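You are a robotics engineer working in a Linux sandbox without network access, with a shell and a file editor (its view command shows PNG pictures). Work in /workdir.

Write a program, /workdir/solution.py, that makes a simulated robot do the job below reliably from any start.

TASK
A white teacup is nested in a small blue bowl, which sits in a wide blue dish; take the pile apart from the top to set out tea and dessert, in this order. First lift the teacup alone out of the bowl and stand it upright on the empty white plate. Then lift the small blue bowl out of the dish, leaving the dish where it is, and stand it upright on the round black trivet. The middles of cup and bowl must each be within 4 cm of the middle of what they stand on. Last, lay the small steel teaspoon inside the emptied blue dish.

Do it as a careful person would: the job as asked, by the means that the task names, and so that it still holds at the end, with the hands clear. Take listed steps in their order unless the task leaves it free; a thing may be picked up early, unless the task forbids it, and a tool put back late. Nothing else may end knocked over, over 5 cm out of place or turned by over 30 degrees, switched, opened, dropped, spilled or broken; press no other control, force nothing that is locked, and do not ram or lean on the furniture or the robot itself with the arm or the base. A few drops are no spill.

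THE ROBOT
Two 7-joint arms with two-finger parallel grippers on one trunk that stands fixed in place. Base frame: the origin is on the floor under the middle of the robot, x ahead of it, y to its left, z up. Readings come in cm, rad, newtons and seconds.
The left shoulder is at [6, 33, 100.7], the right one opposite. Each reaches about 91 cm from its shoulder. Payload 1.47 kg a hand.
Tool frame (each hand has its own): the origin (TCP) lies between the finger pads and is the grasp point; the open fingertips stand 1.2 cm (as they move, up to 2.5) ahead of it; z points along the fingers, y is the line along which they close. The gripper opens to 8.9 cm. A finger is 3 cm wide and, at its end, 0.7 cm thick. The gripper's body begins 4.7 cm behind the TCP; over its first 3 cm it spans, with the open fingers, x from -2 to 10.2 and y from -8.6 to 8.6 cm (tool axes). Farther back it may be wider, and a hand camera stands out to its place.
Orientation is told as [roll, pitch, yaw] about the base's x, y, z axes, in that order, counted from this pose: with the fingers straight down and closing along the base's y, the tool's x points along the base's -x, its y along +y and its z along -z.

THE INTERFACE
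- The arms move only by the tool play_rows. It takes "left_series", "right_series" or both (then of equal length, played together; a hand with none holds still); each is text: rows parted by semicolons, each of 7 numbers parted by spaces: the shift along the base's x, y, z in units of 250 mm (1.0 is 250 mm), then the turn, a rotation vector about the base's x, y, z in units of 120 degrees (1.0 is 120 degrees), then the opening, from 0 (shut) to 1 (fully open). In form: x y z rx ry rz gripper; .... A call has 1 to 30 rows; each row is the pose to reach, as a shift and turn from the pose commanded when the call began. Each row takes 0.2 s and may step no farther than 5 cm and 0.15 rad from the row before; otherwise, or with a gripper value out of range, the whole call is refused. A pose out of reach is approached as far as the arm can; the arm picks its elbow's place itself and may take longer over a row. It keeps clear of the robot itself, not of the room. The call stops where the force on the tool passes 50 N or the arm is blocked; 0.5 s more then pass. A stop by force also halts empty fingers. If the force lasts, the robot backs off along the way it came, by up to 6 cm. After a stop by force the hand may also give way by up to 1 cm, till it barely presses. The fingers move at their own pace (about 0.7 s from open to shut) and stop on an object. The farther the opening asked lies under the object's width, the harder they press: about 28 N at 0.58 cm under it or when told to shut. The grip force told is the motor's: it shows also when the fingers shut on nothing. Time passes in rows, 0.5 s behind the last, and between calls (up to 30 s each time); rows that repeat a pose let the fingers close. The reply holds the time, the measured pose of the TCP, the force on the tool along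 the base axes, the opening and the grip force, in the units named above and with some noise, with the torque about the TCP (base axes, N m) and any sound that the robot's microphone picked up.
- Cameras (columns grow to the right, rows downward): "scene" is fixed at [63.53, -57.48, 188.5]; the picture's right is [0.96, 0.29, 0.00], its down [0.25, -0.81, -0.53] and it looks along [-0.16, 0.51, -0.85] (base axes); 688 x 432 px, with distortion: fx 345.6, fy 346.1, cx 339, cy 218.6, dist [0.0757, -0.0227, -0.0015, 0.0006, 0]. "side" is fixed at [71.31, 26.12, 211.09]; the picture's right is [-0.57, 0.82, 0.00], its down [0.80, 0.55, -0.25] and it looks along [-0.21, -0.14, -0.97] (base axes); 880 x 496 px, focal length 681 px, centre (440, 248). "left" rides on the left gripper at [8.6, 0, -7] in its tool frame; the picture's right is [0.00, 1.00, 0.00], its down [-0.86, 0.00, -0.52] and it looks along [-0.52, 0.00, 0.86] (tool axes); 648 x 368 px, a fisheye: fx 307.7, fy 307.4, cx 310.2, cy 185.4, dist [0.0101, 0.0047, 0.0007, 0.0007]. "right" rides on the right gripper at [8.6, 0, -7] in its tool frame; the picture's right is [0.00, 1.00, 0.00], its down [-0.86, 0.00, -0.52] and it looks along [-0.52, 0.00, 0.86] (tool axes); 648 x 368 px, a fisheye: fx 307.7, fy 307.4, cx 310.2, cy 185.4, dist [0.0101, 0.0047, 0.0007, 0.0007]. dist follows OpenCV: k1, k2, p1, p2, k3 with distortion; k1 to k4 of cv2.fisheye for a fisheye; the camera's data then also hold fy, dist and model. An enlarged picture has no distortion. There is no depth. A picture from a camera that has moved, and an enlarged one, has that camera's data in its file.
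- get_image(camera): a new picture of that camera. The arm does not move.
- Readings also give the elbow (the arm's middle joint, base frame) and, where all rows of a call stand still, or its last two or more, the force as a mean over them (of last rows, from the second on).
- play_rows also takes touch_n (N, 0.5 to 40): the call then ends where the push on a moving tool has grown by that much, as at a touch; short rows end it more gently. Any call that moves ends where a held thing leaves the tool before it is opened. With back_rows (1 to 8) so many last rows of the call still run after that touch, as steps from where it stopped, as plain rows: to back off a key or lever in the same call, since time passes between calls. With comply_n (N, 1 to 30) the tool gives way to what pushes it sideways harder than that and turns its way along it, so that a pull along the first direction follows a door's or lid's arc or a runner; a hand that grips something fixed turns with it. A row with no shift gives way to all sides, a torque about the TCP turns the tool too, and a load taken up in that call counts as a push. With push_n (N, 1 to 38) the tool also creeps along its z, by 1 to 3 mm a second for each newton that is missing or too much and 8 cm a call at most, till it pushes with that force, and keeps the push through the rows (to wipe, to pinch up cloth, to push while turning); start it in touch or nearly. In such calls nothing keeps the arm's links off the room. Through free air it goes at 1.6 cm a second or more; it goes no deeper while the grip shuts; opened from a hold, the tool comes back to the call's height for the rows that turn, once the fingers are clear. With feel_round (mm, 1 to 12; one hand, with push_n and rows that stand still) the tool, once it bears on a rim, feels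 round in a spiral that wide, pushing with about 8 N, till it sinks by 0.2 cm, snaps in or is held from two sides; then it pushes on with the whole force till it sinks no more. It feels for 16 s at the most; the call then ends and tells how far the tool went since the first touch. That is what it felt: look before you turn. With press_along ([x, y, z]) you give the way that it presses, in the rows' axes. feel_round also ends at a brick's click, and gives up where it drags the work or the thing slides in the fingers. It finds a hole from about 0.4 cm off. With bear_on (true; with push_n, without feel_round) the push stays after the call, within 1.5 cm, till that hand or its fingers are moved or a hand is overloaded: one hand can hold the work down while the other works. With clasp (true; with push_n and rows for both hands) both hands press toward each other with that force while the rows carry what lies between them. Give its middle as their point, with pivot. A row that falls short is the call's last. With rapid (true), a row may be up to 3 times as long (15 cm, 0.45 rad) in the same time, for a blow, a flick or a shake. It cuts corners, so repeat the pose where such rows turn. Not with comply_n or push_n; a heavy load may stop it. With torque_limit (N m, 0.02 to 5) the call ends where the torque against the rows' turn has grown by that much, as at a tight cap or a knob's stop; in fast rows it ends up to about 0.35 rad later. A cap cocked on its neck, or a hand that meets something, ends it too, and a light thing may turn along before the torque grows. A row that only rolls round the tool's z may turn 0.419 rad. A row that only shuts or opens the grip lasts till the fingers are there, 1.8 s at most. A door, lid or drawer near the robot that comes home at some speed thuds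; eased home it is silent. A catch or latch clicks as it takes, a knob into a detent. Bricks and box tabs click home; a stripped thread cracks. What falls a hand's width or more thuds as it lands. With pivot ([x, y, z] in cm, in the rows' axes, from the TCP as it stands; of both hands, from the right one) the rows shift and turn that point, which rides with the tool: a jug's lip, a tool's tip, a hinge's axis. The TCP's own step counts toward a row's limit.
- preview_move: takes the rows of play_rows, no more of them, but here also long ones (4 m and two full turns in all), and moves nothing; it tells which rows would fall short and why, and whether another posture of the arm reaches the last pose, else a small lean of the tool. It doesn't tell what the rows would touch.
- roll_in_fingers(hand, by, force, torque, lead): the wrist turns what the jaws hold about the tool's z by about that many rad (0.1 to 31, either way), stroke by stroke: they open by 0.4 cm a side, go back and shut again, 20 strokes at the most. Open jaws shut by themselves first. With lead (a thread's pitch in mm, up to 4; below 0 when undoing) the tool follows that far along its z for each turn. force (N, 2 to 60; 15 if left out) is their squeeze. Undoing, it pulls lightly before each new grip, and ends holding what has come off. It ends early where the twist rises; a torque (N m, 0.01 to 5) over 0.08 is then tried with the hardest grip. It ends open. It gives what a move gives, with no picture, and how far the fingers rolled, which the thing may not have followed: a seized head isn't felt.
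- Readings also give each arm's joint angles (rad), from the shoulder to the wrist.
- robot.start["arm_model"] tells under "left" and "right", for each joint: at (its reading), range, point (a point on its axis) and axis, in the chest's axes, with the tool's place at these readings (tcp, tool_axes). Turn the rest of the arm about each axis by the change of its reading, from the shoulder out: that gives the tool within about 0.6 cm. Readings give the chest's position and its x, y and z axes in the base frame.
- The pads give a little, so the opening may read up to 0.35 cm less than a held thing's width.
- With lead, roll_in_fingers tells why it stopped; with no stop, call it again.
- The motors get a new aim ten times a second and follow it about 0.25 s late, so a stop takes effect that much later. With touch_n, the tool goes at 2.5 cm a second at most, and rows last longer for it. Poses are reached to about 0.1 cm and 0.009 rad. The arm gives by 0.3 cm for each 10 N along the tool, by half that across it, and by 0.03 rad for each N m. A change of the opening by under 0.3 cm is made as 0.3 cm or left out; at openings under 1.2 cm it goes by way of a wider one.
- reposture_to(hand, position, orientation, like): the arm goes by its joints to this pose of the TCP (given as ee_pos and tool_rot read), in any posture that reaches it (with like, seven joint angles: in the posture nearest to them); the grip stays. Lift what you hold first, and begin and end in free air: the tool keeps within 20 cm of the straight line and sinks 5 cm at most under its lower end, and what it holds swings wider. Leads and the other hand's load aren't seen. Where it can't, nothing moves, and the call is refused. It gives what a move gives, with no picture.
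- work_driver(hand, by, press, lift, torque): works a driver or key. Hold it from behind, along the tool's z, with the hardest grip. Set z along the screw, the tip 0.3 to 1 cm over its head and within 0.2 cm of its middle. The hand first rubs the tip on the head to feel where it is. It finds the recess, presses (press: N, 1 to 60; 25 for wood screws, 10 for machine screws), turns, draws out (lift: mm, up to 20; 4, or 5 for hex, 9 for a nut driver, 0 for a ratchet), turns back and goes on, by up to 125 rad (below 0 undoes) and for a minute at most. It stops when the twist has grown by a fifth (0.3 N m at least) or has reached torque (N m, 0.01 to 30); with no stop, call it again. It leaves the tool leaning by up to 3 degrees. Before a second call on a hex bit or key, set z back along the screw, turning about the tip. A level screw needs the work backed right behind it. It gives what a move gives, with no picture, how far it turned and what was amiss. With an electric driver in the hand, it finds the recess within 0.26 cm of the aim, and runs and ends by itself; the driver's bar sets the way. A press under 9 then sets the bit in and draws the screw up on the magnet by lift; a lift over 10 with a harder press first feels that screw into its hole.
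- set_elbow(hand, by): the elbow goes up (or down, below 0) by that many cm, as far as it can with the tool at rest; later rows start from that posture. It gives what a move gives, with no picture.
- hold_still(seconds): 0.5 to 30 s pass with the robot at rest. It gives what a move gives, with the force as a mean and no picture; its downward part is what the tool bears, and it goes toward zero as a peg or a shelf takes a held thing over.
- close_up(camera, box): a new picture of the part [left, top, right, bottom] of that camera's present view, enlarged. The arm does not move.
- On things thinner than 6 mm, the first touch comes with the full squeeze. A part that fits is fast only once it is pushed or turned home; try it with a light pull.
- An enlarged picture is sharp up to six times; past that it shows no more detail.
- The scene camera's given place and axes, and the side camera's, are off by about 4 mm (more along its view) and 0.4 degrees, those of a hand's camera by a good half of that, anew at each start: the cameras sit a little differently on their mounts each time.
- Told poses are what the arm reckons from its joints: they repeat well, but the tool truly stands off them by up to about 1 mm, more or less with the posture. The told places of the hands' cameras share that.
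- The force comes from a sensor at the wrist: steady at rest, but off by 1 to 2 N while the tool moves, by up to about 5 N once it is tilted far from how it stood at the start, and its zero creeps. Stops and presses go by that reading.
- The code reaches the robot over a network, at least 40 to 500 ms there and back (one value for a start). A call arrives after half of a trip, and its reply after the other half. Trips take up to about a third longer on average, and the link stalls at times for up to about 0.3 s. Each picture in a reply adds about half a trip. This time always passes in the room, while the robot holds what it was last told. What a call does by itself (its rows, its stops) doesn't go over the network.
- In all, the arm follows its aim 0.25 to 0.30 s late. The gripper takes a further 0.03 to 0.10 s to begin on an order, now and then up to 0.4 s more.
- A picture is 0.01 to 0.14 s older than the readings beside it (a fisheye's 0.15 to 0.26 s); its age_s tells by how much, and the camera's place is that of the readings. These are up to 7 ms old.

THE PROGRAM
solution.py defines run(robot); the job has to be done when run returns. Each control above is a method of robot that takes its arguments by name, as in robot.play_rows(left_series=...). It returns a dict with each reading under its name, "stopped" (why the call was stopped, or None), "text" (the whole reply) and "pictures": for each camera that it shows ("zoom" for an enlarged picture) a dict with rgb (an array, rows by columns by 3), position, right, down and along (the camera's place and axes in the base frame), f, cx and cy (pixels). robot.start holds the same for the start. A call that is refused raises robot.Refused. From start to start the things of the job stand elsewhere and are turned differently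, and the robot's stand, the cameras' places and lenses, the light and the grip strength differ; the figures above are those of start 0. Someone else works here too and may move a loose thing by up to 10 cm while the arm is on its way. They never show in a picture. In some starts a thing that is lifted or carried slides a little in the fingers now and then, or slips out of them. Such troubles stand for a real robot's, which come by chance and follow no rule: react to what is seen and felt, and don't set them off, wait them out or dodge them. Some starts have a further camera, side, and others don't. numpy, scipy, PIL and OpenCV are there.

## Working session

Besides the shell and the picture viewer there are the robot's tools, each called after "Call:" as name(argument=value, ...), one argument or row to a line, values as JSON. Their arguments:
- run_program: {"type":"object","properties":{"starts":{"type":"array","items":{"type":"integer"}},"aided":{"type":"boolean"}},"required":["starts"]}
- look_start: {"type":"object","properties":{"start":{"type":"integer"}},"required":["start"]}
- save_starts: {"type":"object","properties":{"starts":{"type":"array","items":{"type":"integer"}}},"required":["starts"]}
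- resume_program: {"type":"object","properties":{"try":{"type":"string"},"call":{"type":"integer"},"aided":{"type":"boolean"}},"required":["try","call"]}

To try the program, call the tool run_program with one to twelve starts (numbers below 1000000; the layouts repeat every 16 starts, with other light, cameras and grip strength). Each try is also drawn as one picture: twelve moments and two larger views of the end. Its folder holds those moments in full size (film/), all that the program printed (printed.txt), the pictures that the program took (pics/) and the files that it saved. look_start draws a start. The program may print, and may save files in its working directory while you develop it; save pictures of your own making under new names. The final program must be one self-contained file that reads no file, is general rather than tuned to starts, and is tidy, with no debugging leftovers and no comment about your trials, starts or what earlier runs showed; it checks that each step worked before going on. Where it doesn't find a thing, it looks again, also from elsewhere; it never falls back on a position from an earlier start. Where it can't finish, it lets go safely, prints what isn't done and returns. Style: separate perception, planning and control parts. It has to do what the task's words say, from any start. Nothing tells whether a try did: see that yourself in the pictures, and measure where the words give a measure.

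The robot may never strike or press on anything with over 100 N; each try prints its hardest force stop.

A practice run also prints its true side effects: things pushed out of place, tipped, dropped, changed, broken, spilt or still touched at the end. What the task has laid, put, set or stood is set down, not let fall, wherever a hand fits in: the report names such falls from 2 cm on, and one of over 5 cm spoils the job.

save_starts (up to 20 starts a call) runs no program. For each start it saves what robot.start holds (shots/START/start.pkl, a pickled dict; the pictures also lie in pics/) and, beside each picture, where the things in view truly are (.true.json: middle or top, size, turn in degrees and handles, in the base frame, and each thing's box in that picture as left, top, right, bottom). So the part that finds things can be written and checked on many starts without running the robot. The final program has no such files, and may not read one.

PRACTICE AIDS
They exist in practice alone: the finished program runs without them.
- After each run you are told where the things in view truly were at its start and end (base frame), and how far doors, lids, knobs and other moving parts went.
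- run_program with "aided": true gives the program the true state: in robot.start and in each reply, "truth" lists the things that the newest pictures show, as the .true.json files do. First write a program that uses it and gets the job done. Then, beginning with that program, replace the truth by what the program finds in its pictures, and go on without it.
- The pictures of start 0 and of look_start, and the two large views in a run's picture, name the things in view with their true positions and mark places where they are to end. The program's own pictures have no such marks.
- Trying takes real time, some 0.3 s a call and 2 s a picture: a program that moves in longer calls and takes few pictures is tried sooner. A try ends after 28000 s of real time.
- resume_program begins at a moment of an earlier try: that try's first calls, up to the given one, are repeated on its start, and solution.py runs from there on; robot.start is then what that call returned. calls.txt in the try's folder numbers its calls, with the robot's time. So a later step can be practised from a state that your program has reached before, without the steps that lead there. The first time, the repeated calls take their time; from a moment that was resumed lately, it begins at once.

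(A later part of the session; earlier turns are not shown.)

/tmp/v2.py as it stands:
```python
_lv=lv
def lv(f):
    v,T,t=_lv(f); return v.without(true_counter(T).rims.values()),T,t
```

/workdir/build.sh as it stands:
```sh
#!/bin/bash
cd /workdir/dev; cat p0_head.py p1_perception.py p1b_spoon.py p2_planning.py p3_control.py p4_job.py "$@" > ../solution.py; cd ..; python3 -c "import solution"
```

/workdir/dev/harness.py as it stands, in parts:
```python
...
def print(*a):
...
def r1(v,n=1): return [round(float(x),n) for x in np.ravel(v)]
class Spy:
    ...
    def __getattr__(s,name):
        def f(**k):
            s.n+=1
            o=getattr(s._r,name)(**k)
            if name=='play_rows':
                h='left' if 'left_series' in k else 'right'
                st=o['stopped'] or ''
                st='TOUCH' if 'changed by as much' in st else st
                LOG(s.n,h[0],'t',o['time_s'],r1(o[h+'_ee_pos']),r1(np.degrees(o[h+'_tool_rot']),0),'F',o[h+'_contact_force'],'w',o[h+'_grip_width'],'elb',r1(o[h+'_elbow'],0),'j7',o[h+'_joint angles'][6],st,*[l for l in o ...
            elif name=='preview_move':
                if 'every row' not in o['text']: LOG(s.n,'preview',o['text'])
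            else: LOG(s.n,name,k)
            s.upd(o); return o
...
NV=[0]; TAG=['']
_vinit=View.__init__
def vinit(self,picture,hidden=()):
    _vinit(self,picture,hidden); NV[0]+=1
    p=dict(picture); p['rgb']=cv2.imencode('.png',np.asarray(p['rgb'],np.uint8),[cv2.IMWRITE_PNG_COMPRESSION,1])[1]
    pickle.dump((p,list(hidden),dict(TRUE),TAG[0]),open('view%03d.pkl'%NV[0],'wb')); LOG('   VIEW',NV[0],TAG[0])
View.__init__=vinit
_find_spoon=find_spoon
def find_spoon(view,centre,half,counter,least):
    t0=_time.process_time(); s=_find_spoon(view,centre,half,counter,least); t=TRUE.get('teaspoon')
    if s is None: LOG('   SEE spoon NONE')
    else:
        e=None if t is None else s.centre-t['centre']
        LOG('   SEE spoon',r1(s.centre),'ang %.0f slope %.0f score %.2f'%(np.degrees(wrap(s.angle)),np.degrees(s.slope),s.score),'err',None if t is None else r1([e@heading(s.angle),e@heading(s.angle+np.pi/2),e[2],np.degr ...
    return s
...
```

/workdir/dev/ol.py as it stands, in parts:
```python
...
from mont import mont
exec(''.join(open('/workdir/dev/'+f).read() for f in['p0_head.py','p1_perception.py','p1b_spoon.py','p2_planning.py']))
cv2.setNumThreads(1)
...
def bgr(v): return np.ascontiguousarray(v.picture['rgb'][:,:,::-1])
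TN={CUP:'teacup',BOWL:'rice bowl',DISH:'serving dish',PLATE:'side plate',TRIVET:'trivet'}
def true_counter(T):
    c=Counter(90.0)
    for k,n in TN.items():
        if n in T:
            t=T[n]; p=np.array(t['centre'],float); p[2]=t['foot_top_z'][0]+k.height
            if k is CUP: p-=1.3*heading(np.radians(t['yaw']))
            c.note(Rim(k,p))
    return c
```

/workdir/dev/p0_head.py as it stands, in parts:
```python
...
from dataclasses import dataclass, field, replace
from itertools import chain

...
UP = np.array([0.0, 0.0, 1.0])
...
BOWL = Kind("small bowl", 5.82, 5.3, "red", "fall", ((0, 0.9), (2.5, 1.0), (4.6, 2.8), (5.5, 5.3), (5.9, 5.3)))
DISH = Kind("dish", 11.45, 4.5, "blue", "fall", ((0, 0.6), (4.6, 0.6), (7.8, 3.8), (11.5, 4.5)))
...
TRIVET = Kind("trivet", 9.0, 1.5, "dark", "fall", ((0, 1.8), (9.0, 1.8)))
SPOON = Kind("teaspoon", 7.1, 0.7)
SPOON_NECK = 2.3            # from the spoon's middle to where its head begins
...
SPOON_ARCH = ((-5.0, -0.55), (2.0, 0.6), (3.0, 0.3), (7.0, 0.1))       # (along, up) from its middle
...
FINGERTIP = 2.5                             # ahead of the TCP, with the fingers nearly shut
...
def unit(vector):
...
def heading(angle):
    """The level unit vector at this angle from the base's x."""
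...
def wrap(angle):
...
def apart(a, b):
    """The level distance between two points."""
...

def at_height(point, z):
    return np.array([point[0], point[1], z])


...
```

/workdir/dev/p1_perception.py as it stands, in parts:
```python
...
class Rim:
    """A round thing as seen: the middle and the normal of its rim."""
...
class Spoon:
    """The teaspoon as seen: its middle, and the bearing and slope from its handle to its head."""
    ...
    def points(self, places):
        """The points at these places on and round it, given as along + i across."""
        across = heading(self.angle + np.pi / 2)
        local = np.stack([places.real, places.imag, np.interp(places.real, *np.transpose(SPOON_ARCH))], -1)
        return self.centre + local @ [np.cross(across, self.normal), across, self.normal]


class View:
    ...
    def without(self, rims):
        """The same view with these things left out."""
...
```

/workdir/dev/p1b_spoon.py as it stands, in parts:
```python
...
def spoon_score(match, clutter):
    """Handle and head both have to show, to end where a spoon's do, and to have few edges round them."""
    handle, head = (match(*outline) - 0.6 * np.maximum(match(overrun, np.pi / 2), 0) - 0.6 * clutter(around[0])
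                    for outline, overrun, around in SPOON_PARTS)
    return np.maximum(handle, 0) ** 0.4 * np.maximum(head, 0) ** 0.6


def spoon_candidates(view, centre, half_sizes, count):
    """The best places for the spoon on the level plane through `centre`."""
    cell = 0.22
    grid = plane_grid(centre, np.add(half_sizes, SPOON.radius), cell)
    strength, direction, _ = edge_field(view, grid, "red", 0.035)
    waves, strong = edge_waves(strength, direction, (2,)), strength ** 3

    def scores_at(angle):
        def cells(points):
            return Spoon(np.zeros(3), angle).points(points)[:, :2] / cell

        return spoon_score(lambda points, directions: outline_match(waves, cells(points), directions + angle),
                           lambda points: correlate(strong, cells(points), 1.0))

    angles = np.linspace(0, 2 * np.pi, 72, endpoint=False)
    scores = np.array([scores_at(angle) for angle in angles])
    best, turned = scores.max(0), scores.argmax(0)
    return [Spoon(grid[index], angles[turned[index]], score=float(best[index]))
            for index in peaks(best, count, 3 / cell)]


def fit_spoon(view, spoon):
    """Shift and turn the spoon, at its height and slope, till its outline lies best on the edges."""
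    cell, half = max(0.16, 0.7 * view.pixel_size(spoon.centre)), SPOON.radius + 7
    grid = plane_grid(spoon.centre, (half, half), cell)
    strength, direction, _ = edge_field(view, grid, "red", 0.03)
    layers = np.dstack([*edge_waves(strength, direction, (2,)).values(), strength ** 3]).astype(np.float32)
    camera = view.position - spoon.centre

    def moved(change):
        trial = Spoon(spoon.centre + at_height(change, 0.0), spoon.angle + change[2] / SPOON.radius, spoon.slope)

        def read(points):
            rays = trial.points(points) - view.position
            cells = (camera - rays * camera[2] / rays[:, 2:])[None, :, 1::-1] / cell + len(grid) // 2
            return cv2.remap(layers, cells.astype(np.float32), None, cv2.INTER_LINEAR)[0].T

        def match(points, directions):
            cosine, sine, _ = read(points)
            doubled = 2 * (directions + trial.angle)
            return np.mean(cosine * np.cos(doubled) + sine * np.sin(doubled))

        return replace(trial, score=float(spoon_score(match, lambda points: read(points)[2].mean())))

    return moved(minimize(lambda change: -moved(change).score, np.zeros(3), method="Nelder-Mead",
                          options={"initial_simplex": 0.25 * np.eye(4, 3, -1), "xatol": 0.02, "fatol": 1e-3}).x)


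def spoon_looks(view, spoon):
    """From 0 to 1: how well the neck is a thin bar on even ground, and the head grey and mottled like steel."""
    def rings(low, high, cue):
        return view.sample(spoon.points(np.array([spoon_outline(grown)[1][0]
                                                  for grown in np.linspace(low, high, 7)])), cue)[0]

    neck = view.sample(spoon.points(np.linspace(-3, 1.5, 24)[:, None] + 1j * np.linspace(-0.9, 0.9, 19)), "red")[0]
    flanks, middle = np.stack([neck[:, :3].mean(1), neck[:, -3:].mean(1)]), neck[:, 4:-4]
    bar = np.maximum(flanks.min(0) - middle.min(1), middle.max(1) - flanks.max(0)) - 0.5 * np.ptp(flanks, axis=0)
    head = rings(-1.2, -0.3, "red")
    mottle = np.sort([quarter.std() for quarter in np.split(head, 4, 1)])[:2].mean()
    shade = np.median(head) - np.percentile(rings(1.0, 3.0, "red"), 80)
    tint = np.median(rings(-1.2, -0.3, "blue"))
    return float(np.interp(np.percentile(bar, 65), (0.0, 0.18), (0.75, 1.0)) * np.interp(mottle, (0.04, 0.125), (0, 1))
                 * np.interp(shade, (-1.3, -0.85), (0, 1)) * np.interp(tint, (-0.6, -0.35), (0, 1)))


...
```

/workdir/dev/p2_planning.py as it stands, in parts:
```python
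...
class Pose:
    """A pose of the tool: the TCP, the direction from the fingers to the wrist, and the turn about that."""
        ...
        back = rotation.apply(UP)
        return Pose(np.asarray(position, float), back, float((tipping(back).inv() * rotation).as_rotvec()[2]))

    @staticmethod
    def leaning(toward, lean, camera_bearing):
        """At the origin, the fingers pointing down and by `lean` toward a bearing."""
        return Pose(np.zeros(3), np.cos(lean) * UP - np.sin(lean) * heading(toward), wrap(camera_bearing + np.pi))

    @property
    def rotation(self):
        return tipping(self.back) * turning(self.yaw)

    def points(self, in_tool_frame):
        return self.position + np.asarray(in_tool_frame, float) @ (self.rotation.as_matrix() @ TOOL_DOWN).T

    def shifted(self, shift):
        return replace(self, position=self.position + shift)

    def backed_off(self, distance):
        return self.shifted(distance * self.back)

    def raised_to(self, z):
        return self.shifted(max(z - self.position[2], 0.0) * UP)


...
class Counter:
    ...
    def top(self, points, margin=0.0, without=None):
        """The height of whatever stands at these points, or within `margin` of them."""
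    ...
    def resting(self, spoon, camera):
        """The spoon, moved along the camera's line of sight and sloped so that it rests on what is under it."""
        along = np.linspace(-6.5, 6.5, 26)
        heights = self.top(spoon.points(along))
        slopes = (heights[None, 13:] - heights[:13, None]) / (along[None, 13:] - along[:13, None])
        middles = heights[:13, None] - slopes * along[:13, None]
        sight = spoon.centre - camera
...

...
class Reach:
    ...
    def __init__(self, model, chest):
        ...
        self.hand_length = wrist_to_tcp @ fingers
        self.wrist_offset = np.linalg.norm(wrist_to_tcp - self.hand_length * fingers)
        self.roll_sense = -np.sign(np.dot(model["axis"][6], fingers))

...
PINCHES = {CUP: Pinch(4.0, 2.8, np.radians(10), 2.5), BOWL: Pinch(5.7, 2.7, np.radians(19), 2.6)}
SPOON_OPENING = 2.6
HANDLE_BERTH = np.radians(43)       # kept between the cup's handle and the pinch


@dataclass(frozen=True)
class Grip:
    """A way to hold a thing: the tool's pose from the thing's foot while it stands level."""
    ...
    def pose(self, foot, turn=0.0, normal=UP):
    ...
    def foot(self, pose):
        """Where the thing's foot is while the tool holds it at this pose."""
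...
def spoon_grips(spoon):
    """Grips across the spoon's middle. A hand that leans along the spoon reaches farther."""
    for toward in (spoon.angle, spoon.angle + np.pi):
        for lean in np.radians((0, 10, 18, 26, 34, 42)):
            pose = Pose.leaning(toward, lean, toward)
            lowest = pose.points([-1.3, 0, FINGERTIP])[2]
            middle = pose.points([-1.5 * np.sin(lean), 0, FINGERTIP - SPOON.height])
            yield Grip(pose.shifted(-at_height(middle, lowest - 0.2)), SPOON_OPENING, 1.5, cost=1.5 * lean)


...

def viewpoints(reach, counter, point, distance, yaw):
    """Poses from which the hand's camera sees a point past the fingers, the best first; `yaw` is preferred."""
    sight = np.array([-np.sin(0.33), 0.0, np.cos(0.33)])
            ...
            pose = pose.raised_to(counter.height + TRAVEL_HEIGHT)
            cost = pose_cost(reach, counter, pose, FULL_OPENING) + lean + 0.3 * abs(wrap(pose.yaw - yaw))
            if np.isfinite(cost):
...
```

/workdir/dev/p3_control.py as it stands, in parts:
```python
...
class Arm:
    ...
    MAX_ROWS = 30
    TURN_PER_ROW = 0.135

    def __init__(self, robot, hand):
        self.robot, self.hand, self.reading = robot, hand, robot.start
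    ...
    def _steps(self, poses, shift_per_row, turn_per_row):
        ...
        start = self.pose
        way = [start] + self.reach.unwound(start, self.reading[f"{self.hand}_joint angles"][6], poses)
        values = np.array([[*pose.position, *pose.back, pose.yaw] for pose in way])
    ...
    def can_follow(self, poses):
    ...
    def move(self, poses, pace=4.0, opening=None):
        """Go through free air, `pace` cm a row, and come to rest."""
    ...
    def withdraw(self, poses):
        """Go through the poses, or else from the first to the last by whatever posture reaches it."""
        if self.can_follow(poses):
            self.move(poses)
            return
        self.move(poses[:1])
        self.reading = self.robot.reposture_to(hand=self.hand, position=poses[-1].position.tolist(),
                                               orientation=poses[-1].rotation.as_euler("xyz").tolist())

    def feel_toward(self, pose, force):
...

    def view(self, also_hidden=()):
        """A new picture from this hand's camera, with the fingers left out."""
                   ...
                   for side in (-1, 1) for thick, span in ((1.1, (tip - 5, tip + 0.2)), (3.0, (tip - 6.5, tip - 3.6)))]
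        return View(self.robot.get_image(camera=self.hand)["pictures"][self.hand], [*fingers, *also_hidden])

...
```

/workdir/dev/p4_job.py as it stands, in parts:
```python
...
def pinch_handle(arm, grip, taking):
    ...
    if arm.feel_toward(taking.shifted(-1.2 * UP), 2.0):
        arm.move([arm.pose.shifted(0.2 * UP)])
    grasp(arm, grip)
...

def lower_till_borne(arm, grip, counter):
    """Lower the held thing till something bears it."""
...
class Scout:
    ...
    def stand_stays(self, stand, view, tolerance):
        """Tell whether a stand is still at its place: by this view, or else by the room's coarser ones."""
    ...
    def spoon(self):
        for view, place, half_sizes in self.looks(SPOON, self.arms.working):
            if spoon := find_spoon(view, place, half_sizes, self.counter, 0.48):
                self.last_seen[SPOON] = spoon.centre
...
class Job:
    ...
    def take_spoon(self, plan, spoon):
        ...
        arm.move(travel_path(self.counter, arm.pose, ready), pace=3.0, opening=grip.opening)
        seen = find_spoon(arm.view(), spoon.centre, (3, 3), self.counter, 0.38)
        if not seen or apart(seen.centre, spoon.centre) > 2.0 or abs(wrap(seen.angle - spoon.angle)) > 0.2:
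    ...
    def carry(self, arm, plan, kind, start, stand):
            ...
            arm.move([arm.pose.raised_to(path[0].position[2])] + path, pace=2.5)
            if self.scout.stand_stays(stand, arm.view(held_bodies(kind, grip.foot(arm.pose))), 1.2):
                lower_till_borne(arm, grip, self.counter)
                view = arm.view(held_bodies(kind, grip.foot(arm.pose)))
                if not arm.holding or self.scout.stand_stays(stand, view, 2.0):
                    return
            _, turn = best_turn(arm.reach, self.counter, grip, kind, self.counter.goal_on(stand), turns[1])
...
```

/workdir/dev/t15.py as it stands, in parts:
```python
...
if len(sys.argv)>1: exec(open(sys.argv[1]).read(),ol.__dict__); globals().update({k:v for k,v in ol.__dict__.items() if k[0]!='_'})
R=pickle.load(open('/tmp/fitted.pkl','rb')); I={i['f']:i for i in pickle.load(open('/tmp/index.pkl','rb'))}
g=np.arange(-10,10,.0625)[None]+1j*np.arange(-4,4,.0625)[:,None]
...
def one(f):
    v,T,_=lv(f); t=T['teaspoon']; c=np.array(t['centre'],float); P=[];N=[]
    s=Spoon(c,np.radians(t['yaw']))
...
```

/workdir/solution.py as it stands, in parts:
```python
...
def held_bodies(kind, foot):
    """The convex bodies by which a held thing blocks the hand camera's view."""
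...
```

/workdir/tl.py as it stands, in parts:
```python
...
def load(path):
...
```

View /workdir/pics/m3.png

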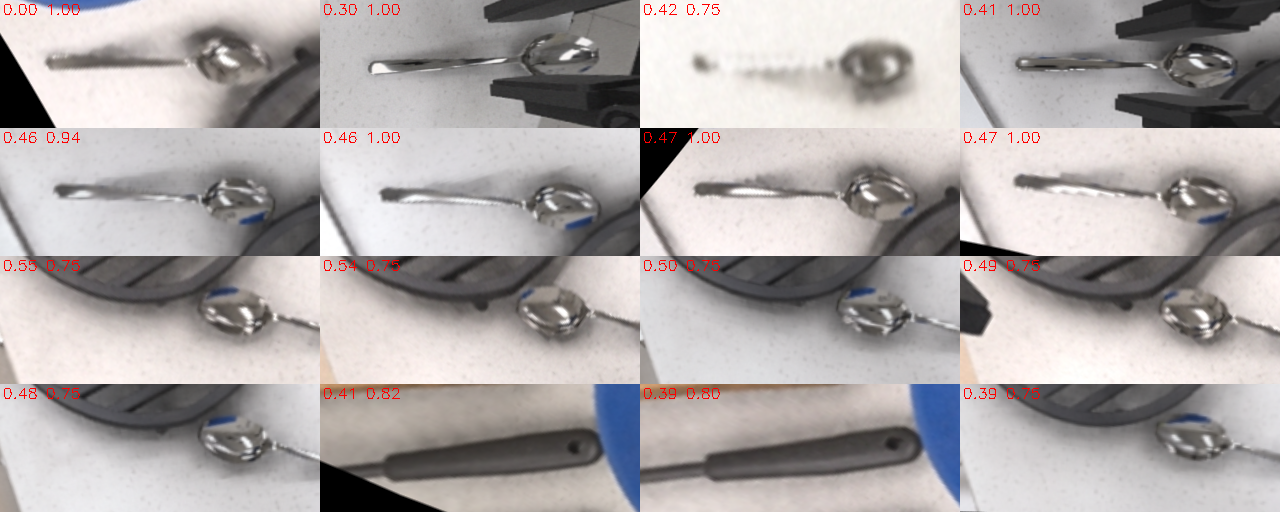

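```bash
cd /workdir/dev && export OMP_NUM_THREADS=1 && cat > ed.py <<'E'
def sub(f,a,b):
    f='/workdir/dev/'+f; s=open(f).read(); assert s.count(a)==1,(f,a,s.count(a)); open(f,'w').write(s.replace(a,b))
E
python3 - <<'E'
from ed import sub
sub('p1b_spoon.py','''    return float(np.interp(np.percentile(bar, 65), (0.0, 0.18), (0.75, 1.0)) * np.interp(mottle, (0.04, 0.125), (0, 1))
                 * np.interp(shade, (-1.3, -0.85), (0, 1)) * np.interp(tint, (-0.6, -0.35), (0, 1)))
''','''    return float(np.interp(np.percentile(bar, 65), (-0.2, 0.0, 0.15), (0.3, 0.85, 1.0))
                 * np.interp(mottle, (0.04, 0.125), (0, 1))
                 * np.interp(shade, (-1.3, -0.85), (0, 1))
                 * np.interp(tint, (-0.6, -0.35), (0, 1)))
''')
E
python3 t15.py /tmp/v2.py; python3 t15.py | tail -11 | head -6
cat > t17.py <<'E'
from ol import *
from multiprocessing import Pool
I=pickle.load(open('/tmp/index.pkl','rb')); keys=set(); F=[]
for i in I:
    p,h,T,_=pickle.load(open(i['f'],'rb')); b=np.array(T['rice bowl']['centre']); d=np.array(p['position'])-b
    key=(i['f'].split('/')[3],*np.round(np.array(p['position'])/3))
    if key in keys or apart(b,T['trivet']['centre'])>4 or b[2]>94.8 or np.linalg.norm(d)>33 or unit(-d)@p['along']<.8 or (d[2]<14 and i['t']['centre'][2]<95): continue
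    keys.add(key); F.append(i['f'])
def one(f):
    v,T,_=lv(f); C=true_counter(T); b=C.rims[BOWL]; t=T['teaspoon']; t0=time.process_time()
    S=[fit_spoon(v,Spoon(b.foot+4.6*UP-4.4*heading(a),a,-0.61)) for a in np.linspace(0,2*np.pi,36,endpoint=False)]
    s=max((replace(s,score=s.score*spoon_looks(v,s)) for s in S),key=lambda s:s.score)
    return t['centre'][2]>95.5 and t['tilt']>30 and t['foot_top_z'][0]<92,s.score,f[14:-4],s.centre-t['centre'],round(np.degrees(wrap(s.angle-np.radians(t['yaw'])))),round(time.process_time()-t0,1)
with Pool(2) as p: R=p.map(one,F)
R.sort(key=lambda r:-r[1])
for r in [r for r in R if r[0]]+[r for r in R if not r[0]][:6]: print(r[0],'%.2f'%r[1],*r[2:])
print(len(R))
E
python3 t17.py
```

```text
[  0.     0.     1.    45.54 -35.29   0.     0.     0.  ] 013_start47/view026
[ 0.28  0.42  0.66 48.3  43.37 -0.42  0.23 -0.44] 012_start35/view020
[ 0.3   0.3   1.   15.99 -1.26  0.2  -0.05  4.43] 012_start37/view020
[ 0.41  0.41  1.   16.72  0.29 -0.25 -0.13 -1.09] 013_start47/view046
[  0.46   0.46   1.    28.11 -20.76  -0.58  -0.53  -4.23] 013_start47/view020
[  0.46   0.46   0.99  28.41 -21.71  -0.28  -0.24  -4.04] 013_start47/view021
[  0.47   0.47   1.    27.64 -31.41  -0.15  -0.34  -2.25] 013_start47/view030

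[ 0.35  0.41  0.87 85.    4.01 90.7 ] 013_start41/view024
[ 0.33  0.39  0.85 84.75  9.61 90.7 ] 013_start47/view025
[  0.29   0.38   0.76  93.8  -36.76  90.7 ] 013_start47/view021
[  0.28   0.38   0.75  93.81 -36.8   90.7 ] 013_start47/view021
[ 0.28  0.51  0.55 79.35  3.62 90.7 ] 013_start44/view022
58 1229
[[  0.39   0.42   0.96  16.13 -25.65  -0.53  -0.33  -2.52]
 [  0.56   0.57   1.    16.73  -7.37  -0.23  -0.13  -0.85]
 [  0.69   0.69   1.    27.84  -0.11  -0.03  -0.    -0.41]
 [  0.84   0.84   1.    40.54  19.13   0.26   0.42   1.4 ]]

[ 0.54  0.55  0.97 52.48 -0.16 90.7 ] 013_start42/view024
[ 0.43  0.48  0.88 79.46 14.3  90.7 ] 012_start35/view021
[ 0.39  0.49  0.8  84.43  4.02 90.7 ] 013_start41/view024
[ 0.38  0.47  0.8  84.23  9.59 90.7 ] 013_start47/view025
[ 0.37  0.54  0.69 79.09  3.68 90.7 ] 013_start44/view022
True 0.59 013_start44/view051 [ 0.01  0.01 -0.  ] 0 0.5
True 0.45 013_start44/view026 [-0.25 -0.18 -0.  ] 0 0.5
True 0.40 013_start44/view018 [-0.04 -0.02 -0.  ] 1 0.5
True 0.31 013_start44/view017 [-0.19  0.03 -0.  ] 1 0.5
True 0.26 013_start44/view053 [-0.35  0.17  0.1 ] -6 0.4
True 0.22 013_start44/view025 [-0.09 -0.03 -0.  ] 0 0.4
True 0.14 013_start44/view021 [ 0.46  0.33 -0.  ] -4 0.5
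True 0.13 013_start44/view061 [ 0.11 -0.18  0.1 ] -5 0.5
True 0.03 013_start44/view060 [0.22 0.07 0.1 ] -6 0.4
True 0.00 013_start41/view019 [-7.7 -2.8 -0. ] 162 0.4
True 0.00 013_start41/view023 [-7.7 -2.8 -0. ] 162 0.4
True 0.00 013_start41/view029 [-7.7 -2.8 -0. ] 162 0.4
True 0.00 013_start41/view030 [-7.7 -2.8 -0. ] 162 0.4
True 0.00 013_start41/view039 [-7.7 -2.8 -0. ] 162 0.4
False 0.01 013_start46/view025 [ 0.57 11.24  1.5 ] 19 0.5
False 0.00 011_start16/view017 [-10.4  19.4   5.7] 44 0.5
False 0.00 011_start17/view019 [-11.5  34.4   5.7] 121 0.5
False 0.00 011_start18/view017 [-0.3 17.2  5.7] 33 0.4
False 0.00 011_start19/view017 [-4.3 19.9  5.7] -15 0.5
False 0.00 011_start20/view017 [-13.7  17.1   5.7] 42 0.5
65
```

```bash
cd /workdir/dev && export OMP_NUM_THREADS=1 && python3 - <<'E'
from ed import sub
import re
sub('p1b_spoon.py','np.maximum(handle, 0) ** 0.4 * np.maximum(head, 0) ** 0.6','np.maximum(handle, 0.02) ** 0.4 * np.maximum(head, 0.02) ** 0.6')
s=open('p1b_spoon.py').read()
new='''def spoons_on_counter(view, centre, half_sizes, counter):
    view = view.without(counter.rims.values())
    for spoon in spoon_candidates(view, at_height(centre, counter.height + SPOON.height), half_sizes):
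        yield fit_spoon(view, fit_spoon(view, spoon))


def spoons_in_bowl(view, centre, half_sizes, counter):
    """With the head in the bowl's well and the handle over its rim."""
    bowl = counter.rims.get(BOWL)
    if bowl and apart(bowl.centre, centre) < max(half_sizes) + BOWL.radius:
        for angle in np.linspace(0, 2 * np.pi, 48, endpoint=False):
            yield fit_spoon(view, Spoon(bowl.centre - 0.7 * UP - 4.4 * heading(angle), angle, np.radians(-35)))


def spoons_on_things(view, centre, half_sizes, counter):
    for level in (TRIVET.height, DISH.height):
        for spoon in spoon_candidates(view, at_height(centre, counter.height + level), half_sizes):
            for _ in range(3):
                spoon = fit_spoon(view, counter.resting(spoon, view.position))
            if spoon.foot[2] > counter.height + 0.2:
                yield spoon


def find_spoon(view, centre, half_sizes, counter, strictness=1.0):
    """The spoon round `centre`, or None. The fewer places a search tries, the less it takes to be sure."""
    for search, least_score in ((spoons_on_counter, 0.42), (spoons_in_bowl, 0.15), (spoons_on_things, 0.42)):
        found = [replace(spoon, score=spoon.score * spoon_looks(view, spoon))
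                 for spoon in search(view, centre, half_sizes, counter)]
        best = max(found, key=lambda spoon: spoon.score, default=None)
        if best and best.score > strictness * least_score:
            return best
    return None


'''
s=re.sub(r'def find_spoon.*?\n\n\n',new,s,flags=re.S); open('p1b_spoon.py','w').write(s)
sub('p1b_spoon.py','def spoon_candidates(view, centre, half_sizes, count):','def spoon_candidates(view, centre, half_sizes, count=6):')
sub('p2_planning.py','''def viewpoints(reach, counter, point, distance, yaw):
    """Poses from which the hand's camera sees a point past the fingers, the best first; `yaw` is preferred."""''',
'''def viewpoints(reach, counter, point, distance, yaw, turn):
    """Poses from which the hand's camera sees a point past the fingers. The best, about `turn` off `yaw`, is first."""''')
sub('p2_planning.py','0.3 * abs(wrap(pose.yaw - yaw))','0.3 * abs(abs(wrap(pose.yaw - yaw)) - turn)')
sub('p3_control.py','''    def view(self, also_hidden=()):''','''    def view(self):''')
sub('p3_control.py','''[*fingers, *also_hidden])''','''fingers)''')
sub('p3_control.py','''    TURN_PER_ROW = 0.135
''','''    TURN_PER_ROW = 0.135
    PLAIN_POSTURE = [0.0, -0.6, 0.0, 1.95, 0.0, 1.75, -1.57]        # joint angles with the elbow on top
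''')
sub('p3_control.py','''    @property
    def holding(self):''','''    @property
    def joints(self):
        return self.reading[f"{self.hand}_joint angles"]

    @property
    def twisted(self):
        """Over many moves the elbow creeps round to the side, till a joint runs out."""
        return abs(self.joints[2]) > 1.2

    @property
    def holding(self):''')
sub('p3_control.py','self.reading[f"{self.hand}_joint angles"][6]','self.joints[6]')
sub('p3_control.py','''        """Go through the poses, or else from the first to the last by whatever posture reaches it."""
        if self.can_follow(poses):
            self.move(poses)
            return
        self.move(poses[:1])
        self.reading = self.robot.reposture_to(hand=self.hand, position=poses[-1].position.tolist(),
                                               orientation=poses[-1].rotation.as_euler("xyz").tolist())
''','''        """Go through the poses, or else from the first to the last by the joints, and end in a plain posture."""
        direct = self.can_follow(poses)
        self.move(poses if direct else poses[:1])
        if self.twisted or not direct:
            self.reading = self.robot.reposture_to(
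                hand=self.hand, position=poses[-1].position.tolist(),
                orientation=poses[-1].rotation.as_euler("xyz").tolist(), like=self.PLAIN_POSTURE)
''')
sub('p4_job.py','find_spoon(view, place, half_sizes, self.counter, 0.48)','find_spoon(view, place, half_sizes, self.counter)')
sub('p4_job.py','(3, 3), self.counter, 0.38)','(3, 3), self.counter, strictness=0.85)')
sub('p4_job.py','''            if self.scout.stand_stays(stand, arm.view(held_bodies(kind, grip.foot(arm.pose))), 1.2):
                lower_till_borne(arm, grip, self.counter)
                view = arm.view(held_bodies(kind, grip.foot(arm.pose)))
                if not arm.holding or self.scout.stand_stays(stand, view, 2.0):
''','''            if self.scout.stand_stays(stand, view_past(arm, grip, kind), 1.2):
                lower_till_borne(arm, grip, self.counter)
                if not arm.holding or self.scout.stand_stays(stand, view_past(arm, grip, kind), 2.0):
''')
sub('p4_job.py','''def lower_till_borne(''','''def view_past(arm, grip, kind):
    """The hand camera's view, without the cup or bowl that the hand holds."""
    return arm.view().without([] if kind is SPOON else [Rim(kind, grip.foot(arm.pose) + kind.height * UP)])


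def lower_till_borne(''')
sub('harness.py',"'j7',o[h+'_joint angles'][6]","'J',r1(o[h+'_joint angles'])")
sub('harness.py',"def find_spoon(view,centre,half,counter,least):","def find_spoon(view,centre,half,counter,**k):")
sub('harness.py',"_find_spoon(view,centre,half,counter,least)","_find_spoon(view,centre,half,counter,**k)")
sub('harness.py',"    _vinit(self,picture,hidden); NV[0]+=1\n","    _vinit(self,picture,hidden)\n    if picture.get('logged'): return\n    picture['logged']=True; NV[0]+=1\n")
E
cd ..; ./build.sh harness.py; for s in 41 44 47; do grep -A4 "TEST drop" runs/013_start$s/log.txt | cut -c1-100; done
```

```text
PRINT TEST drop teaspoon at [-3.2, 22.5, 9.7]
64 r t 92.7 [66.1, -15.0, 104.2] [0.0, 18.0, -159.0] F [-0.1, -0.2, 0.0] w 2.6 elb [17.0, -26.0, 127
65 r t 94.4 [65.0, -15.5, 108.1] [0.0, 18.0, -159.0] F [0.2, 0.0, -0.1] w 2.6 elb [16.0, -27.0, 128.
PRINT Setback (lay the teaspoon in the dish): it slipped out of the fingers
67 r t 96.6 [57.6, 0.7, 111.6] [-8.0, 22.0, -169.0] F [0.0, -0.4, 0.0] w 8.87 elb [13.0, -26.0, 129.
PRINT TEST drop teaspoon at [2.7, 28.4, 9.3]
70 r t 117.7 [56.1, -22.1, 103.8] [0.0, 10.0, -121.0] F [-0.5, 0.2, -0.3] w 2.58 elb [12.0, -32.0, 1
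71 r t 119.5 [55.8, -22.7, 107.8] [0.0, 10.0, -121.0] F [-0.1, 0.2, -0.3] w 2.58 elb [11.0, -32.0, 1
PRINT Setback (lay the teaspoon in the dish): it slipped out of the fingers
73 r t 121.7 [55.8, -22.7, 109.8] [-0.0, -0.0, -128.0] F [-0.6, 0.4, -0.1] w 8.84 elb [14.0, -30.0, 
PRINT TEST drop teaspoon at [-3.1, 35.1, 7.8]
68 r t 99.8 [65.0, -7.6, 102.2] [1.0, 26.0, -169.0] F [0.6, 0.0, -0.7] w 2.6 elb [17.0, -28.0, 128.0
69 r t 101.4 [63.2, -8.0, 105.8] [1.0, 26.0, -169.0] F [0.6, -0.2, -0.6] w 2.6 elb [15.0, -29.0, 129
PRINT Setback (lay the teaspoon in the dish): it slipped out of the fingers
71 r t 103.6 [58.3, 5.7, 111.6] [-9.0, 23.0, -165.0] F [0.6, -0.2, -0.2] w 8.83 elb [17.0, -26.0, 12
```

Call:
resume_program(
  try="013_start44",
  call=71,
  aided=true,
)

```text
start 44: the program crashed; ended at 120 s after 1 calls; force stops 0; side effects: teaspoon was let fall 3 cm into its place; picture: runs/015_start44/film.png
truly, at the start (base frame, cm): teacup middle [59.0, 4.9, 95.1], turned -90.0 degrees; side plate middle [57.2, 36.0, 91.0], turned -62.0 degrees; rice bowl middle [59.0, 4.9, 93.3], turned -90.0 degrees; trivet middle [56.5, -19.5, 90.9], turned -75.0 degrees; teaspoon middle [53.8, -50.1, 90.7], turned 59.0 degrees; serving dish middle [59.0, 5.0, 92.2], turned -90.0 degrees
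truly, at the end (base frame, cm): teacup middle [58.2, 34.5, 93.7], turned -96.0 degrees; side plate middle [57.2, 36.0, 91.0], turned -62.0 degrees; rice bowl middle [57.2, -20.0, 94.5], turned -96.0 degrees; trivet middle [56.5, -19.5, 90.9], turned -75.0 degrees; teaspoon middle [54.8, -23.8, 96.4], turned 61.0 degrees; serving dish middle [59.0, 5.0, 92.2], turned -90.0 degrees; left burner knob middle [77.7, -18.0, 91.7], turned to 0.0 degrees (shut 0.0, open 170.0); middle burner knob middle [77.7, -30.0, 91.7], turned to 0.0 degrees (shut 0.0, open 170.0); red silicone spatula middle [89.3, -39.9, 91.2], turned -82.0 degrees; turner middle [89.0, 3.5, 91.0], turned 0.0 degrees
truly, parts that move: left burner knob turns from 0 (shut) to 170 (open) degrees: 0 at the start, 0 to 0 on the way, 0 at the end; middle burner knob turns from 0 (shut) to 170 (open) degrees: 0 at the start, 0 to 0 on the way, 0 at the end; kitchen scale tare button slides from 0 (shut) to 2 (open) mm: -0 at the start, -0 to -0 on the way, -0 at the end; right burner knob turns from 0 (shut) to 170 (open) degrees: 0 at the start, 0 to 0 on the way, 0 at the end; left pan cupboard door turns from 0 (shut) to 108 (open) degrees: 0 at the start, 0 to 0 on the way, 0 at the end
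Traceback (most recent call last):
  File "solution.py", line 1304, in run
    def run(robot): _run(Spy(robot))
                    ~~~~^^^^^^^^^^^^
  File "solution.py", line 1247, in run
    Job(robot).perform()
    ~~~~~~~~~~~~~~~~~~^^
  File "solution.py", line 1235, in perform
    while steps and self.see_through(*steps[0]):
                    ~~~~~~~~~~~~~~~~^^^^^^^^^^^
  File "solution.py", line 1223, in see_through
    if step():
       ~~~~^^
  File "solution.py", line 1054, in survey
    view = self.arms.look_at(place, nearer_hand(counter.rims[PLATE].centre), 30.0)
  File "solution.py", line 957, in look_at
    for pose in viewpoints(arm.reach, self.counter, point, distance, arm.pose.yaw + turn)[:12]:
                ~~~~~~~~~~^^^^^^^^^^^^^^^^^^^^^^^^^^^^^^^^^^^^^^^^^^^^^^^^^^^^^^^^^^^^^^^
TypeError: viewpoints() missing 1 required positional argument: 'turn'
```

```bash
cd /workdir/dev && python3 - <<'E'
from ed import sub
sub('p4_job.py','arm.pose.yaw + turn)','arm.pose.yaw, turn)')
E
cd ..; ./build.sh harness.py; python3 -m pyflakes solution.py 2>&1 | head; python3 -m pylint --version 2>&1 | head -1
```

```text
python3.13: No module named pyflakes
python3.13: No module named pylint
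```

Call:
resume_program(
  try="013_start44",
  call=71,
  aided=true,
)

```text
start 44: the program ran to its end; ended at 766 s after 242 calls; force stops 0; side effects: none; picture: runs/016_start44/film.png
truly, at the start (base frame, cm): teacup middle [59.0, 4.9, 95.1], turned -90.0 degrees; side plate middle [57.2, 36.0, 91.0], turned -62.0 degrees; rice bowl middle [59.0, 4.9, 93.3], turned -90.0 degrees; trivet middle [56.5, -19.5, 90.9], turned -75.0 degrees; teaspoon middle [53.8, -50.1, 90.7], turned 59.0 degrees; serving dish middle [59.0, 5.0, 92.2], turned -90.0 degrees
truly, at the end (base frame, cm): teacup middle [58.2, 34.5, 93.7], turned -96.0 degrees; side plate middle [57.2, 36.0, 91.0], turned -62.0 degrees; rice bowl middle [56.6, -20.6, 94.5], turned -93.0 degrees; trivet middle [56.5, -19.5, 90.9], turned -75.0 degrees; teaspoon middle [52.8, -11.4, 91.7], turned 51.0 degrees; serving dish middle [59.0, 5.0, 92.2], turned -90.0 degrees
truly, parts that move: left burner knob turns from 0 (shut) to 170 (open) degrees: 0 at the start, 0 to 0 on the way, 0 at the end; middle burner knob turns from 0 (shut) to 170 (open) degrees: 0 at the start, 0 to 0 on the way, 0 at the end; right burner knob turns from 0 (shut) to 170 (open) degrees: 0 at the start, 0 to 0 on the way, 0 at the end; kitchen scale tare button slides from 0 (shut) to 2 (open) mm: -0 at the start, -0 to -0 on the way, -0 at the end; store cupboard door turns from 0 (shut) to 108 (open) degrees: 0 at the start, 0 to 0 on the way, 0 at the end
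Setback (lay the teaspoon in the dish): the teaspoon is nowhere to be seen
Setback (lay the teaspoon in the dish): it slipped out of the fingers
Setback (lay the teaspoon in the dish): it is no longer under the hand
Setback (lay the teaspoon in the dish): the teaspoon is nowhere to be seen
Setback (lay the teaspoon in the dish): it is no longer under the hand
Setback (lay the teaspoon in the dish): the teaspoon is nowhere to be seen
Setback (lay the teaspoon in the dish): the fingers did not get hold of it
Setback (lay the teaspoon in the dish): the fingers did not get hold of it
Not done: lay the teaspoon in the dish
```

```bash
cd /workdir && grep -vE "get_image|VIEW|SEE spoon NONE|w 8.8|w 8.9" runs/016_start44/log.txt | sed -n '/Done: stand the small/,$p' | sed -E 's/elb \[[^]]*\] //; s/\.0([],])/\1/g' | cut -c1-190 | head -110
```

```text
PRINT Done: stand the small bowl on the trivet
PRINT Setback (lay the teaspoon in the dish): the teaspoon is nowhere to be seen
   SEE spoon [54.8, -23.8, 96.2] ang 61 slope -35 score 0.20 err [-0.02, -0.04, -0.24, 0.47] cpu 3.3
   PLAN right at [-0, -0, 2.9] lean 10 yaw -119 turn 0 cost 1.15 cpu 0.1
82 r t 322.0 [55.4, -22.8, 102] [-0, -25, -118] F [0.7, 0.8, 0.9] w 2.55 J [1.1, 0.6, -1.1, 1.4, 0.2, 1.7, -1.1] 
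   SEE spoon [54.6, -23.9, 96.2] ang 61 slope -35 score 0.56 err [-0.13, 0.1, -0.24, -0.43] cpu 2.1
84 r t 326.1 [55.3, -22.8, 99.8] [0, -25, -119] F [0.9, 0.8, 1.1] w 2.55 J [1.1, 0.6, -1.1, 1.5, 0.2, 1.6, -1] 
85 r t 327.9 [55.3, -22.8, 99] [0, -25, -120] F [1.2, 1.1, 1.2] w 2.55 J [1.1, 0.6, -1.1, 1.5, 0.2, 1.6, -1] TOUCH
       TRUE teaspoon [54.8, -23.8, 96.4] yaw 61.0 tilt 34 [91.8, 101]
86 r t 330.2 [55.2, -22.9, 96.8] [-0, -25, -119] F [1.3, 1.2, 1.4] w 2.55 J [1.1, 0.6, -1.1, 1.5, 0.2, 1.5, -1] 
       TRUE rice bowl [56.7, -20.7, 95.1] yaw -97.0 tilt 16 [90.3, 99.9]
       TRUE teaspoon [53.9, -24.7, 95.8] yaw 57.0 tilt 19 [92.8, 98.8]
87 r t 332.0 [55.2, -22.9, 96.8] [-0, -25, -119] F [1.3, 1.2, 1] w 0.65 J [1.1, 0.6, -1.1, 1.6, 0.2, 1.5, -1] 
       TRUE rice bowl [56.7, -20.6, 95] yaw -94.0 tilt 12 [90.7, 99.2]
       TRUE teaspoon [54.4, -24.1, 95.9] yaw 61.0 tilt 22 [92.6, 99.2]
88 r t 336.0 [56.7, -9.4, 102.2] [0, 10, -119] F [-0.2, 0.3, -0.4] w 0.0 J [1.4, 0.3, -1.1, 1.7, 0.5, 1.2, -0.9] stopped in row 16 (right hand): the held thing left the tool; the commanded p
       TRUE rice bowl [56.6, -20.6, 94.5] yaw -93.0 tilt 0 [91.8, 97.1]
       TRUE teaspoon [53.3, -11.8, 91.7] yaw 56.0 tilt 12 [89.6, 93.9]
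89 r t 337.6 [56.7, -9.4, 102.2] [0, 10, -119] F [-0.1, 0.2, -0.4] w 2.58 J [1.4, 0.3, -1.1, 1.7, 0.5, 1.2, -0.9] 
90 r t 339.5 [56.3, -10, 106.1] [0, 10, -119] F [0, 0.4, -0.4] w 2.58 J [1.4, 0.3, -1.1, 1.6, 0.4, 1.3, -0.9] 
PRINT Setback (lay the teaspoon in the dish): it slipped out of the fingers
   SEE hand dish dof 2 [58.9, 5, 90.2] score 1.00 tilt 0 dist 27 err [-0.13, -0.01, 0.16] cpu 0.0
   INDISH None
   SEE hand dish dof 2 [59.1, 4.9, 90.2] score 0.89 tilt 0 dist 27 err [0.06, -0.14, 0.16] cpu 0.0
   INDISH None
   SEE spoon [53.4, -11.5, 92.7] ang 48 slope 0 score 0.42 err [0.26, 0.12, 0.96, -7.76] cpu 7.1
102 reposture_to {'hand': 'right', 'position': [33.99, -32.99, 118.15722950751457], 'orientation': [0, 0, -1.5707963267948966], 'like': [0, -0.6, 0, 1.95, 0, 1.75, -1.57]}
   PLAN left at [0.1, 0.1, 3] lean 26 yaw 48 turn 20 cost 4.99 cpu 0.1
104 l t 370.6 [53.5, -11.4, 98.9] [0, 26, 48] F [-0.4, 0, 0] w 2.55 J [1, 0.8, -0.8, 1, 1, 1.7, -1.9] 
PRINT Setback (lay the teaspoon in the dish): it is no longer under the hand
   SEE hand dish dof 2 [58.8, 4.8, 90.2] score 0.98 tilt 0 dist 27 err [-0.19, -0.15, 0.16] cpu 0.0
   INDISH None
   SEE hand dish dof 2 [58.8, 4.8, 90.2] score 1.00 tilt 0 dist 27 err [-0.16, -0.18, 0.16] cpu 0.0
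   INDISH None
120 reposture_to {'hand': 'left', 'position': [33.99, 33.01, 118.15722950751457], 'orientation': [0, 0, 1.5707963267948966], 'like': [0, -0.6, 0, 1.95, 0, 1.75, -1.57]}
PRINT Setback (lay the teaspoon in the dish): the teaspoon is nowhere to be seen
   SEE hand dish dof 2 [58.9, 4.8, 90.2] score 1.00 tilt 0 dist 27 err [-0.14, -0.21, 0.16] cpu 0.0
   INDISH None
   SEE hand dish dof 2 [58.8, 4.8, 90.2] score 0.98 tilt 0 dist 27 err [-0.2, -0.21, 0.16] cpu 0.1
   INDISH None
   SEE spoon [53.1, -12.3, 92.7] ang 56 slope 0 score 0.43 err [-0.51, -0.08, 0.96, -0.05] cpu 7.4
   PLAN right at [-0, -0, 2.9] lean 10 yaw -124 turn 0 cost 6.63 cpu 0.1
153 r t 513.5 [53.1, -12.3, 98.9] [0, 10, -124] F [-0.1, 0.7, 0.1] w 2.55 J [0.1, 0, 0.2, 2, 0.1, 1, -0.7] 
PRINT Setback (lay the teaspoon in the dish): it is no longer under the hand
   SEE hand dish dof 2 [58.9, 4.9, 90.2] score 1.00 tilt 0 dist 27 err [-0.07, -0.06, 0.16] cpu 0.0
   INDISH None
   SEE hand dish dof 2 [59.1, 4.8, 90.2] score 1.00 tilt 0 dist 27 err [0.14, -0.2, 0.16] cpu 0.0
   INDISH None
PRINT Setback (lay the teaspoon in the dish): the teaspoon is nowhere to be seen
   SEE hand dish dof 2 [58.8, 4.8, 90.2] score 1.00 tilt 0 dist 27 err [-0.19, -0.17, 0.16] cpu 0.0
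   INDISH None
   SEE hand dish dof 2 [58.8, 4.8, 90.2] score 0.98 tilt 0 dist 27 err [-0.19, -0.18, 0.16] cpu 0.0
   INDISH None
   SEE spoon [53.2, -12, 92.7] ang 56 slope 0 score 0.43 err [-0.21, -0.05, 0.96, -0.19] cpu 7.0
   PLAN left at [0, 0, 2.9] lean 10 yaw 56 turn 0 cost 5.59 cpu 0.1
197 l t 647.7 [53.2, -11.9, 98.8] [0, 10, 56] F [0.1, -0.2, -0.4] w 2.58 J [0.5, 0.7, 0.3, 1.1, -0, 1.4, -1.4] 
   SEE spoon [52.6, -11.7, 92.6] ang 46 slope -15 score 0.37 err [-0.45, 0.61, 0.89, -10.37] cpu 3.7
199 l t 654.1 [53, -11.3, 96.5] [0, 25, 45] F [-0.1, 0, -0.5] w 2.58 J [0.4, 0.7, 0.4, 1.1, 0.2, 1.4, -1.7] 
200 l t 656.4 [53, -11.3, 94.7] [0, 25, 45] F [-0.1, -0.3, -0.1] w 2.58 J [0.4, 0.7, 0.4, 1.1, 0.2, 1.4, -1.7] TOUCH
201 l t 657.6 [53, -11.3, 94.7] [0, 26, 46] F [0, -0.3, 0] w 2.58 J [0.4, 0.7, 0.4, 1.1, 0.2, 1.4, -1.7] TOUCH
202 l t 659.1 [53, -11.2, 95] [0, 26, 46] F [0, -0.3, -0.6] w 2.58 J [0.4, 0.7, 0.4, 1.1, 0.2, 1.4, -1.7] 
203 l t 660.9 [53, -11.2, 95] [0, 26, 46] F [0, -0.4, -0.6] w 0.0 J [0.4, 0.7, 0.4, 1.1, 0.2, 1.4, -1.7] 
       TRUE teaspoon [52.8, -11.4, 91.7] yaw 50.0 tilt 11 [89.6, 93.7]
204 l t 662.7 [53, -11.2, 95] [0, 26, 46] F [0.1, -0.2, -0.6] w 2.58 J [0.4, 0.7, 0.4, 1.1, 0.2, 1.4, -1.7] 
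205 l t 664.5 [54.2, -10, 98.5] [0, 26, 46] F [0, -0.3, -0.4] w 2.58 J [0.4, 0.7, 0.4, 1, 0.2, 1.5, -1.7] 
PRINT Setback (lay the teaspoon in the dish): the fingers did not get hold of it
   SEE hand dish dof 2 [58.8, 4.8, 90.2] score 0.98 tilt 0 dist 27 err [-0.18, -0.15, 0.16] cpu 0.0
   INDISH None
   SEE hand dish dof 2 [58.8, 4.8, 90.2] score 1.00 tilt 0 dist 27 err [-0.16, -0.21, 0.16] cpu 0.0
   INDISH None
   SEE spoon [52, -11.5, 92.2] ang 48 slope -12 score 0.45 err [-0.55, 0.54, 0.48, -2.07] cpu 9.3
   PLAN left at [0.3, 0.3, 2.9] lean 42 yaw 48 turn 20 cost 3.20 cpu 0.1
232 l t 745.3 [52.7, -10.8, 98.3] [0, 54, 48] F [-0.4, -0.6, -0.1] w 2.55 J [0.3, 0.8, 0.3, 1.1, 0.7, 1.5, -1.9] 
   SEE spoon [52.7, -11.4, 92.5] ang 51 slope -14 score 0.38 err [-0.09, 0.08, 0.76, 1.33] cpu 3.5
234 l t 750.8 [53.2, -10.6, 96.3] [0, 56, 52] F [-0.7, -0.2, -0.1] w 2.55 J [0.3, 0.8, 0.3, 1.2, 0.8, 1.5, -2] 
235 l t 753.1 [53.3, -10.7, 94.4] [-0, 57, 51] F [-0.2, -0.4, 0.6] w 2.55 J [0.3, 0.8, 0.3, 1.2, 0.8, 1.4, -2] TOUCH
236 l t 754.6 [53.3, -10.7, 94.4] [-0, 57, 51] F [-0.4, -0.6, 0.9] w 2.55 J [0.3, 0.8, 0.3, 1.2, 0.8, 1.4, -2] TOUCH
237 l t 756.0 [53.3, -10.7, 94.7] [-0, 57, 51] F [-0.6, -0.1, -0.2] w 2.55 J [0.3, 0.8, 0.3, 1.2, 0.8, 1.5, -2] 
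238 l t 757.8 [53.3, -10.6, 94.7] [0, 56, 51] F [-0.3, -0.3, 2.3] w 0.0 J [0.3, 0.8, 0.3, 1.2, 0.8, 1.5, -2] 
239 l t 759.4 [53.3, -10.7, 94.6] [0, 56, 51] F [-0.4, -0.7, -0.4] w 2.58 J [0.3, 0.8, 0.3, 1.2, 0.8, 1.5, -2] 
240 l t 761.3 [55.4, -8, 96.9] [0, 56, 51] F [-0.4, -0.6, -0.4] w 2.58 J [0.2, 0.8, 0.3, 1.1, 0.7, 1.5, -1.9] 
PRINT Setback (lay the teaspoon in the dish): the fingers did not get hold of it
PRINT Not done: lay the teaspoon in the dish
242 l t 766.1 [34, 33, 118.1] [0, -0, 90] F [0.3, -0.4, -0.3] w 2.58 J [-0, -0.6, 0, 1.9, 0, 1.8, -1.6] 
```

```bash
cd /workdir/dev && export OMP_NUM_THREADS=1 && python3 - <<'E'
from ed import sub
sub('p0_head.py','''def at_height(point, z):''','''def spoon_arch(along):
    return np.interp(along, *np.transpose(SPOON_ARCH))


def at_height(point, z):''')
sub('p1_perception.py','np.interp(places.real, *np.transpose(SPOON_ARCH))','spoon_arch(places.real)')
sub('p2_planning.py','''        heights = self.top(spoon.points(along))
''','''        heights = self.top(spoon.points(along)) - (spoon_arch(along) - spoon_arch(along[0])) * (along < SPOON_NECK)
''')
sub('p2_planning.py','''    """Grips across the spoon's middle. A hand that leans along the spoon reaches farther."""
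    for toward in (spoon.angle, spoon.angle + np.pi):
        for lean in np.radians((0, 10, 18, 26, 34, 42)):
            pose = Pose.leaning(toward, lean, toward)
            lowest = pose.points([-1.3, 0, FINGERTIP])[2]
            middle = pose.points([-1.5 * np.sin(lean), 0, FINGERTIP - SPOON.height])
            yield Grip(pose.shifted(-at_height(middle, lowest - 0.2)), SPOON_OPENING, 1.5, cost=1.5 * lean)
''','''    """Grips across the spoon's middle, or its tail if that sticks up. A hand that leans along it reaches farther."""
    places = [(0.0, 0.0)] + ([(SPOON_TAIL, 2.0 * spoon.slope)] if spoon.slope < -0.1 else [])
    for (along, cost), way, lean in product(places, (0.0, np.pi), np.radians((0, 10, 18, 26, 34, 42))):
        pose = Pose.leaning(spoon.angle + way, lean, spoon.angle + way)
        lowest = pose.points([-1.3, 0, FINGERTIP])[2]
        middle = pose.points([-1.5 * np.sin(lean), 0, FINGERTIP - SPOON.height])
        under_handle = along * heading(spoon.angle) + (SPOON.height + spoon_arch(along) - SPOON_BITE) * UP
        yield Grip(pose.shifted(under_handle - at_height(middle, lowest)), SPOON_OPENING, 1.5, cost + 1.5 * lean)
''')
sub('p2_planning.py','''SPOON_OPENING = 2.6
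''','''SPOON_OPENING = 2.6
SPOON_BITE = 0.85                   # how far the fingertips go past the spoon's handle
SPOON_TAIL = -5.2                   # from the spoon's middle
''')
sub('p0_head.py','from itertools import chain','from itertools import chain, product')
sub('p4_job.py','arm.move([arm.pose.shifted(0.2 * UP)])','arm.move([arm.pose.shifted(0.1 * UP)])')
E
python3 t16.py | tail -6; cd ..; ./build.sh harness.py
```

```text
013_start46/view030 [ 21.28   0.18   1.   -46.  ] [0.02 0.03 0.  ] rest [  0.06   0.   -36.87] [0.07 0.09 0.12]
013_start46/view044 [ 21.55   0.12   0.91 -12.  ] [ 0.47 -0.08  0.  ] rest [ 0.12  0.86 -9.  ] [0.64 0.24 0.02]
013_start46/view045 [ 28.93   0.6    0.3  -11.  ] [-0.08 -0.09  0.  ] rest [ 0.61  0.3  -9.  ] [-0.08 -0.1   0.02]
013_start46/view052 [17.39  0.34  0.95 11.  ] [-1.34  1.31  0.  ] rest [ 0.07  0.91 -8.83] [-1.54  1.53 -0.  ]
013_start46/view053 [ 26.16   0.59   0.75 -11.  ] [0.05 0.02 0.  ] rest [ 0.61  0.72 -9.  ] [-0.01  0.12  0.02]
013_start46/view060 [ 17.43   0.6    1.   -11.  ] [ 0.12 -0.01  0.  ] rest [ 0.6  1.  -9. ] [0.09 0.02 0.02]
```

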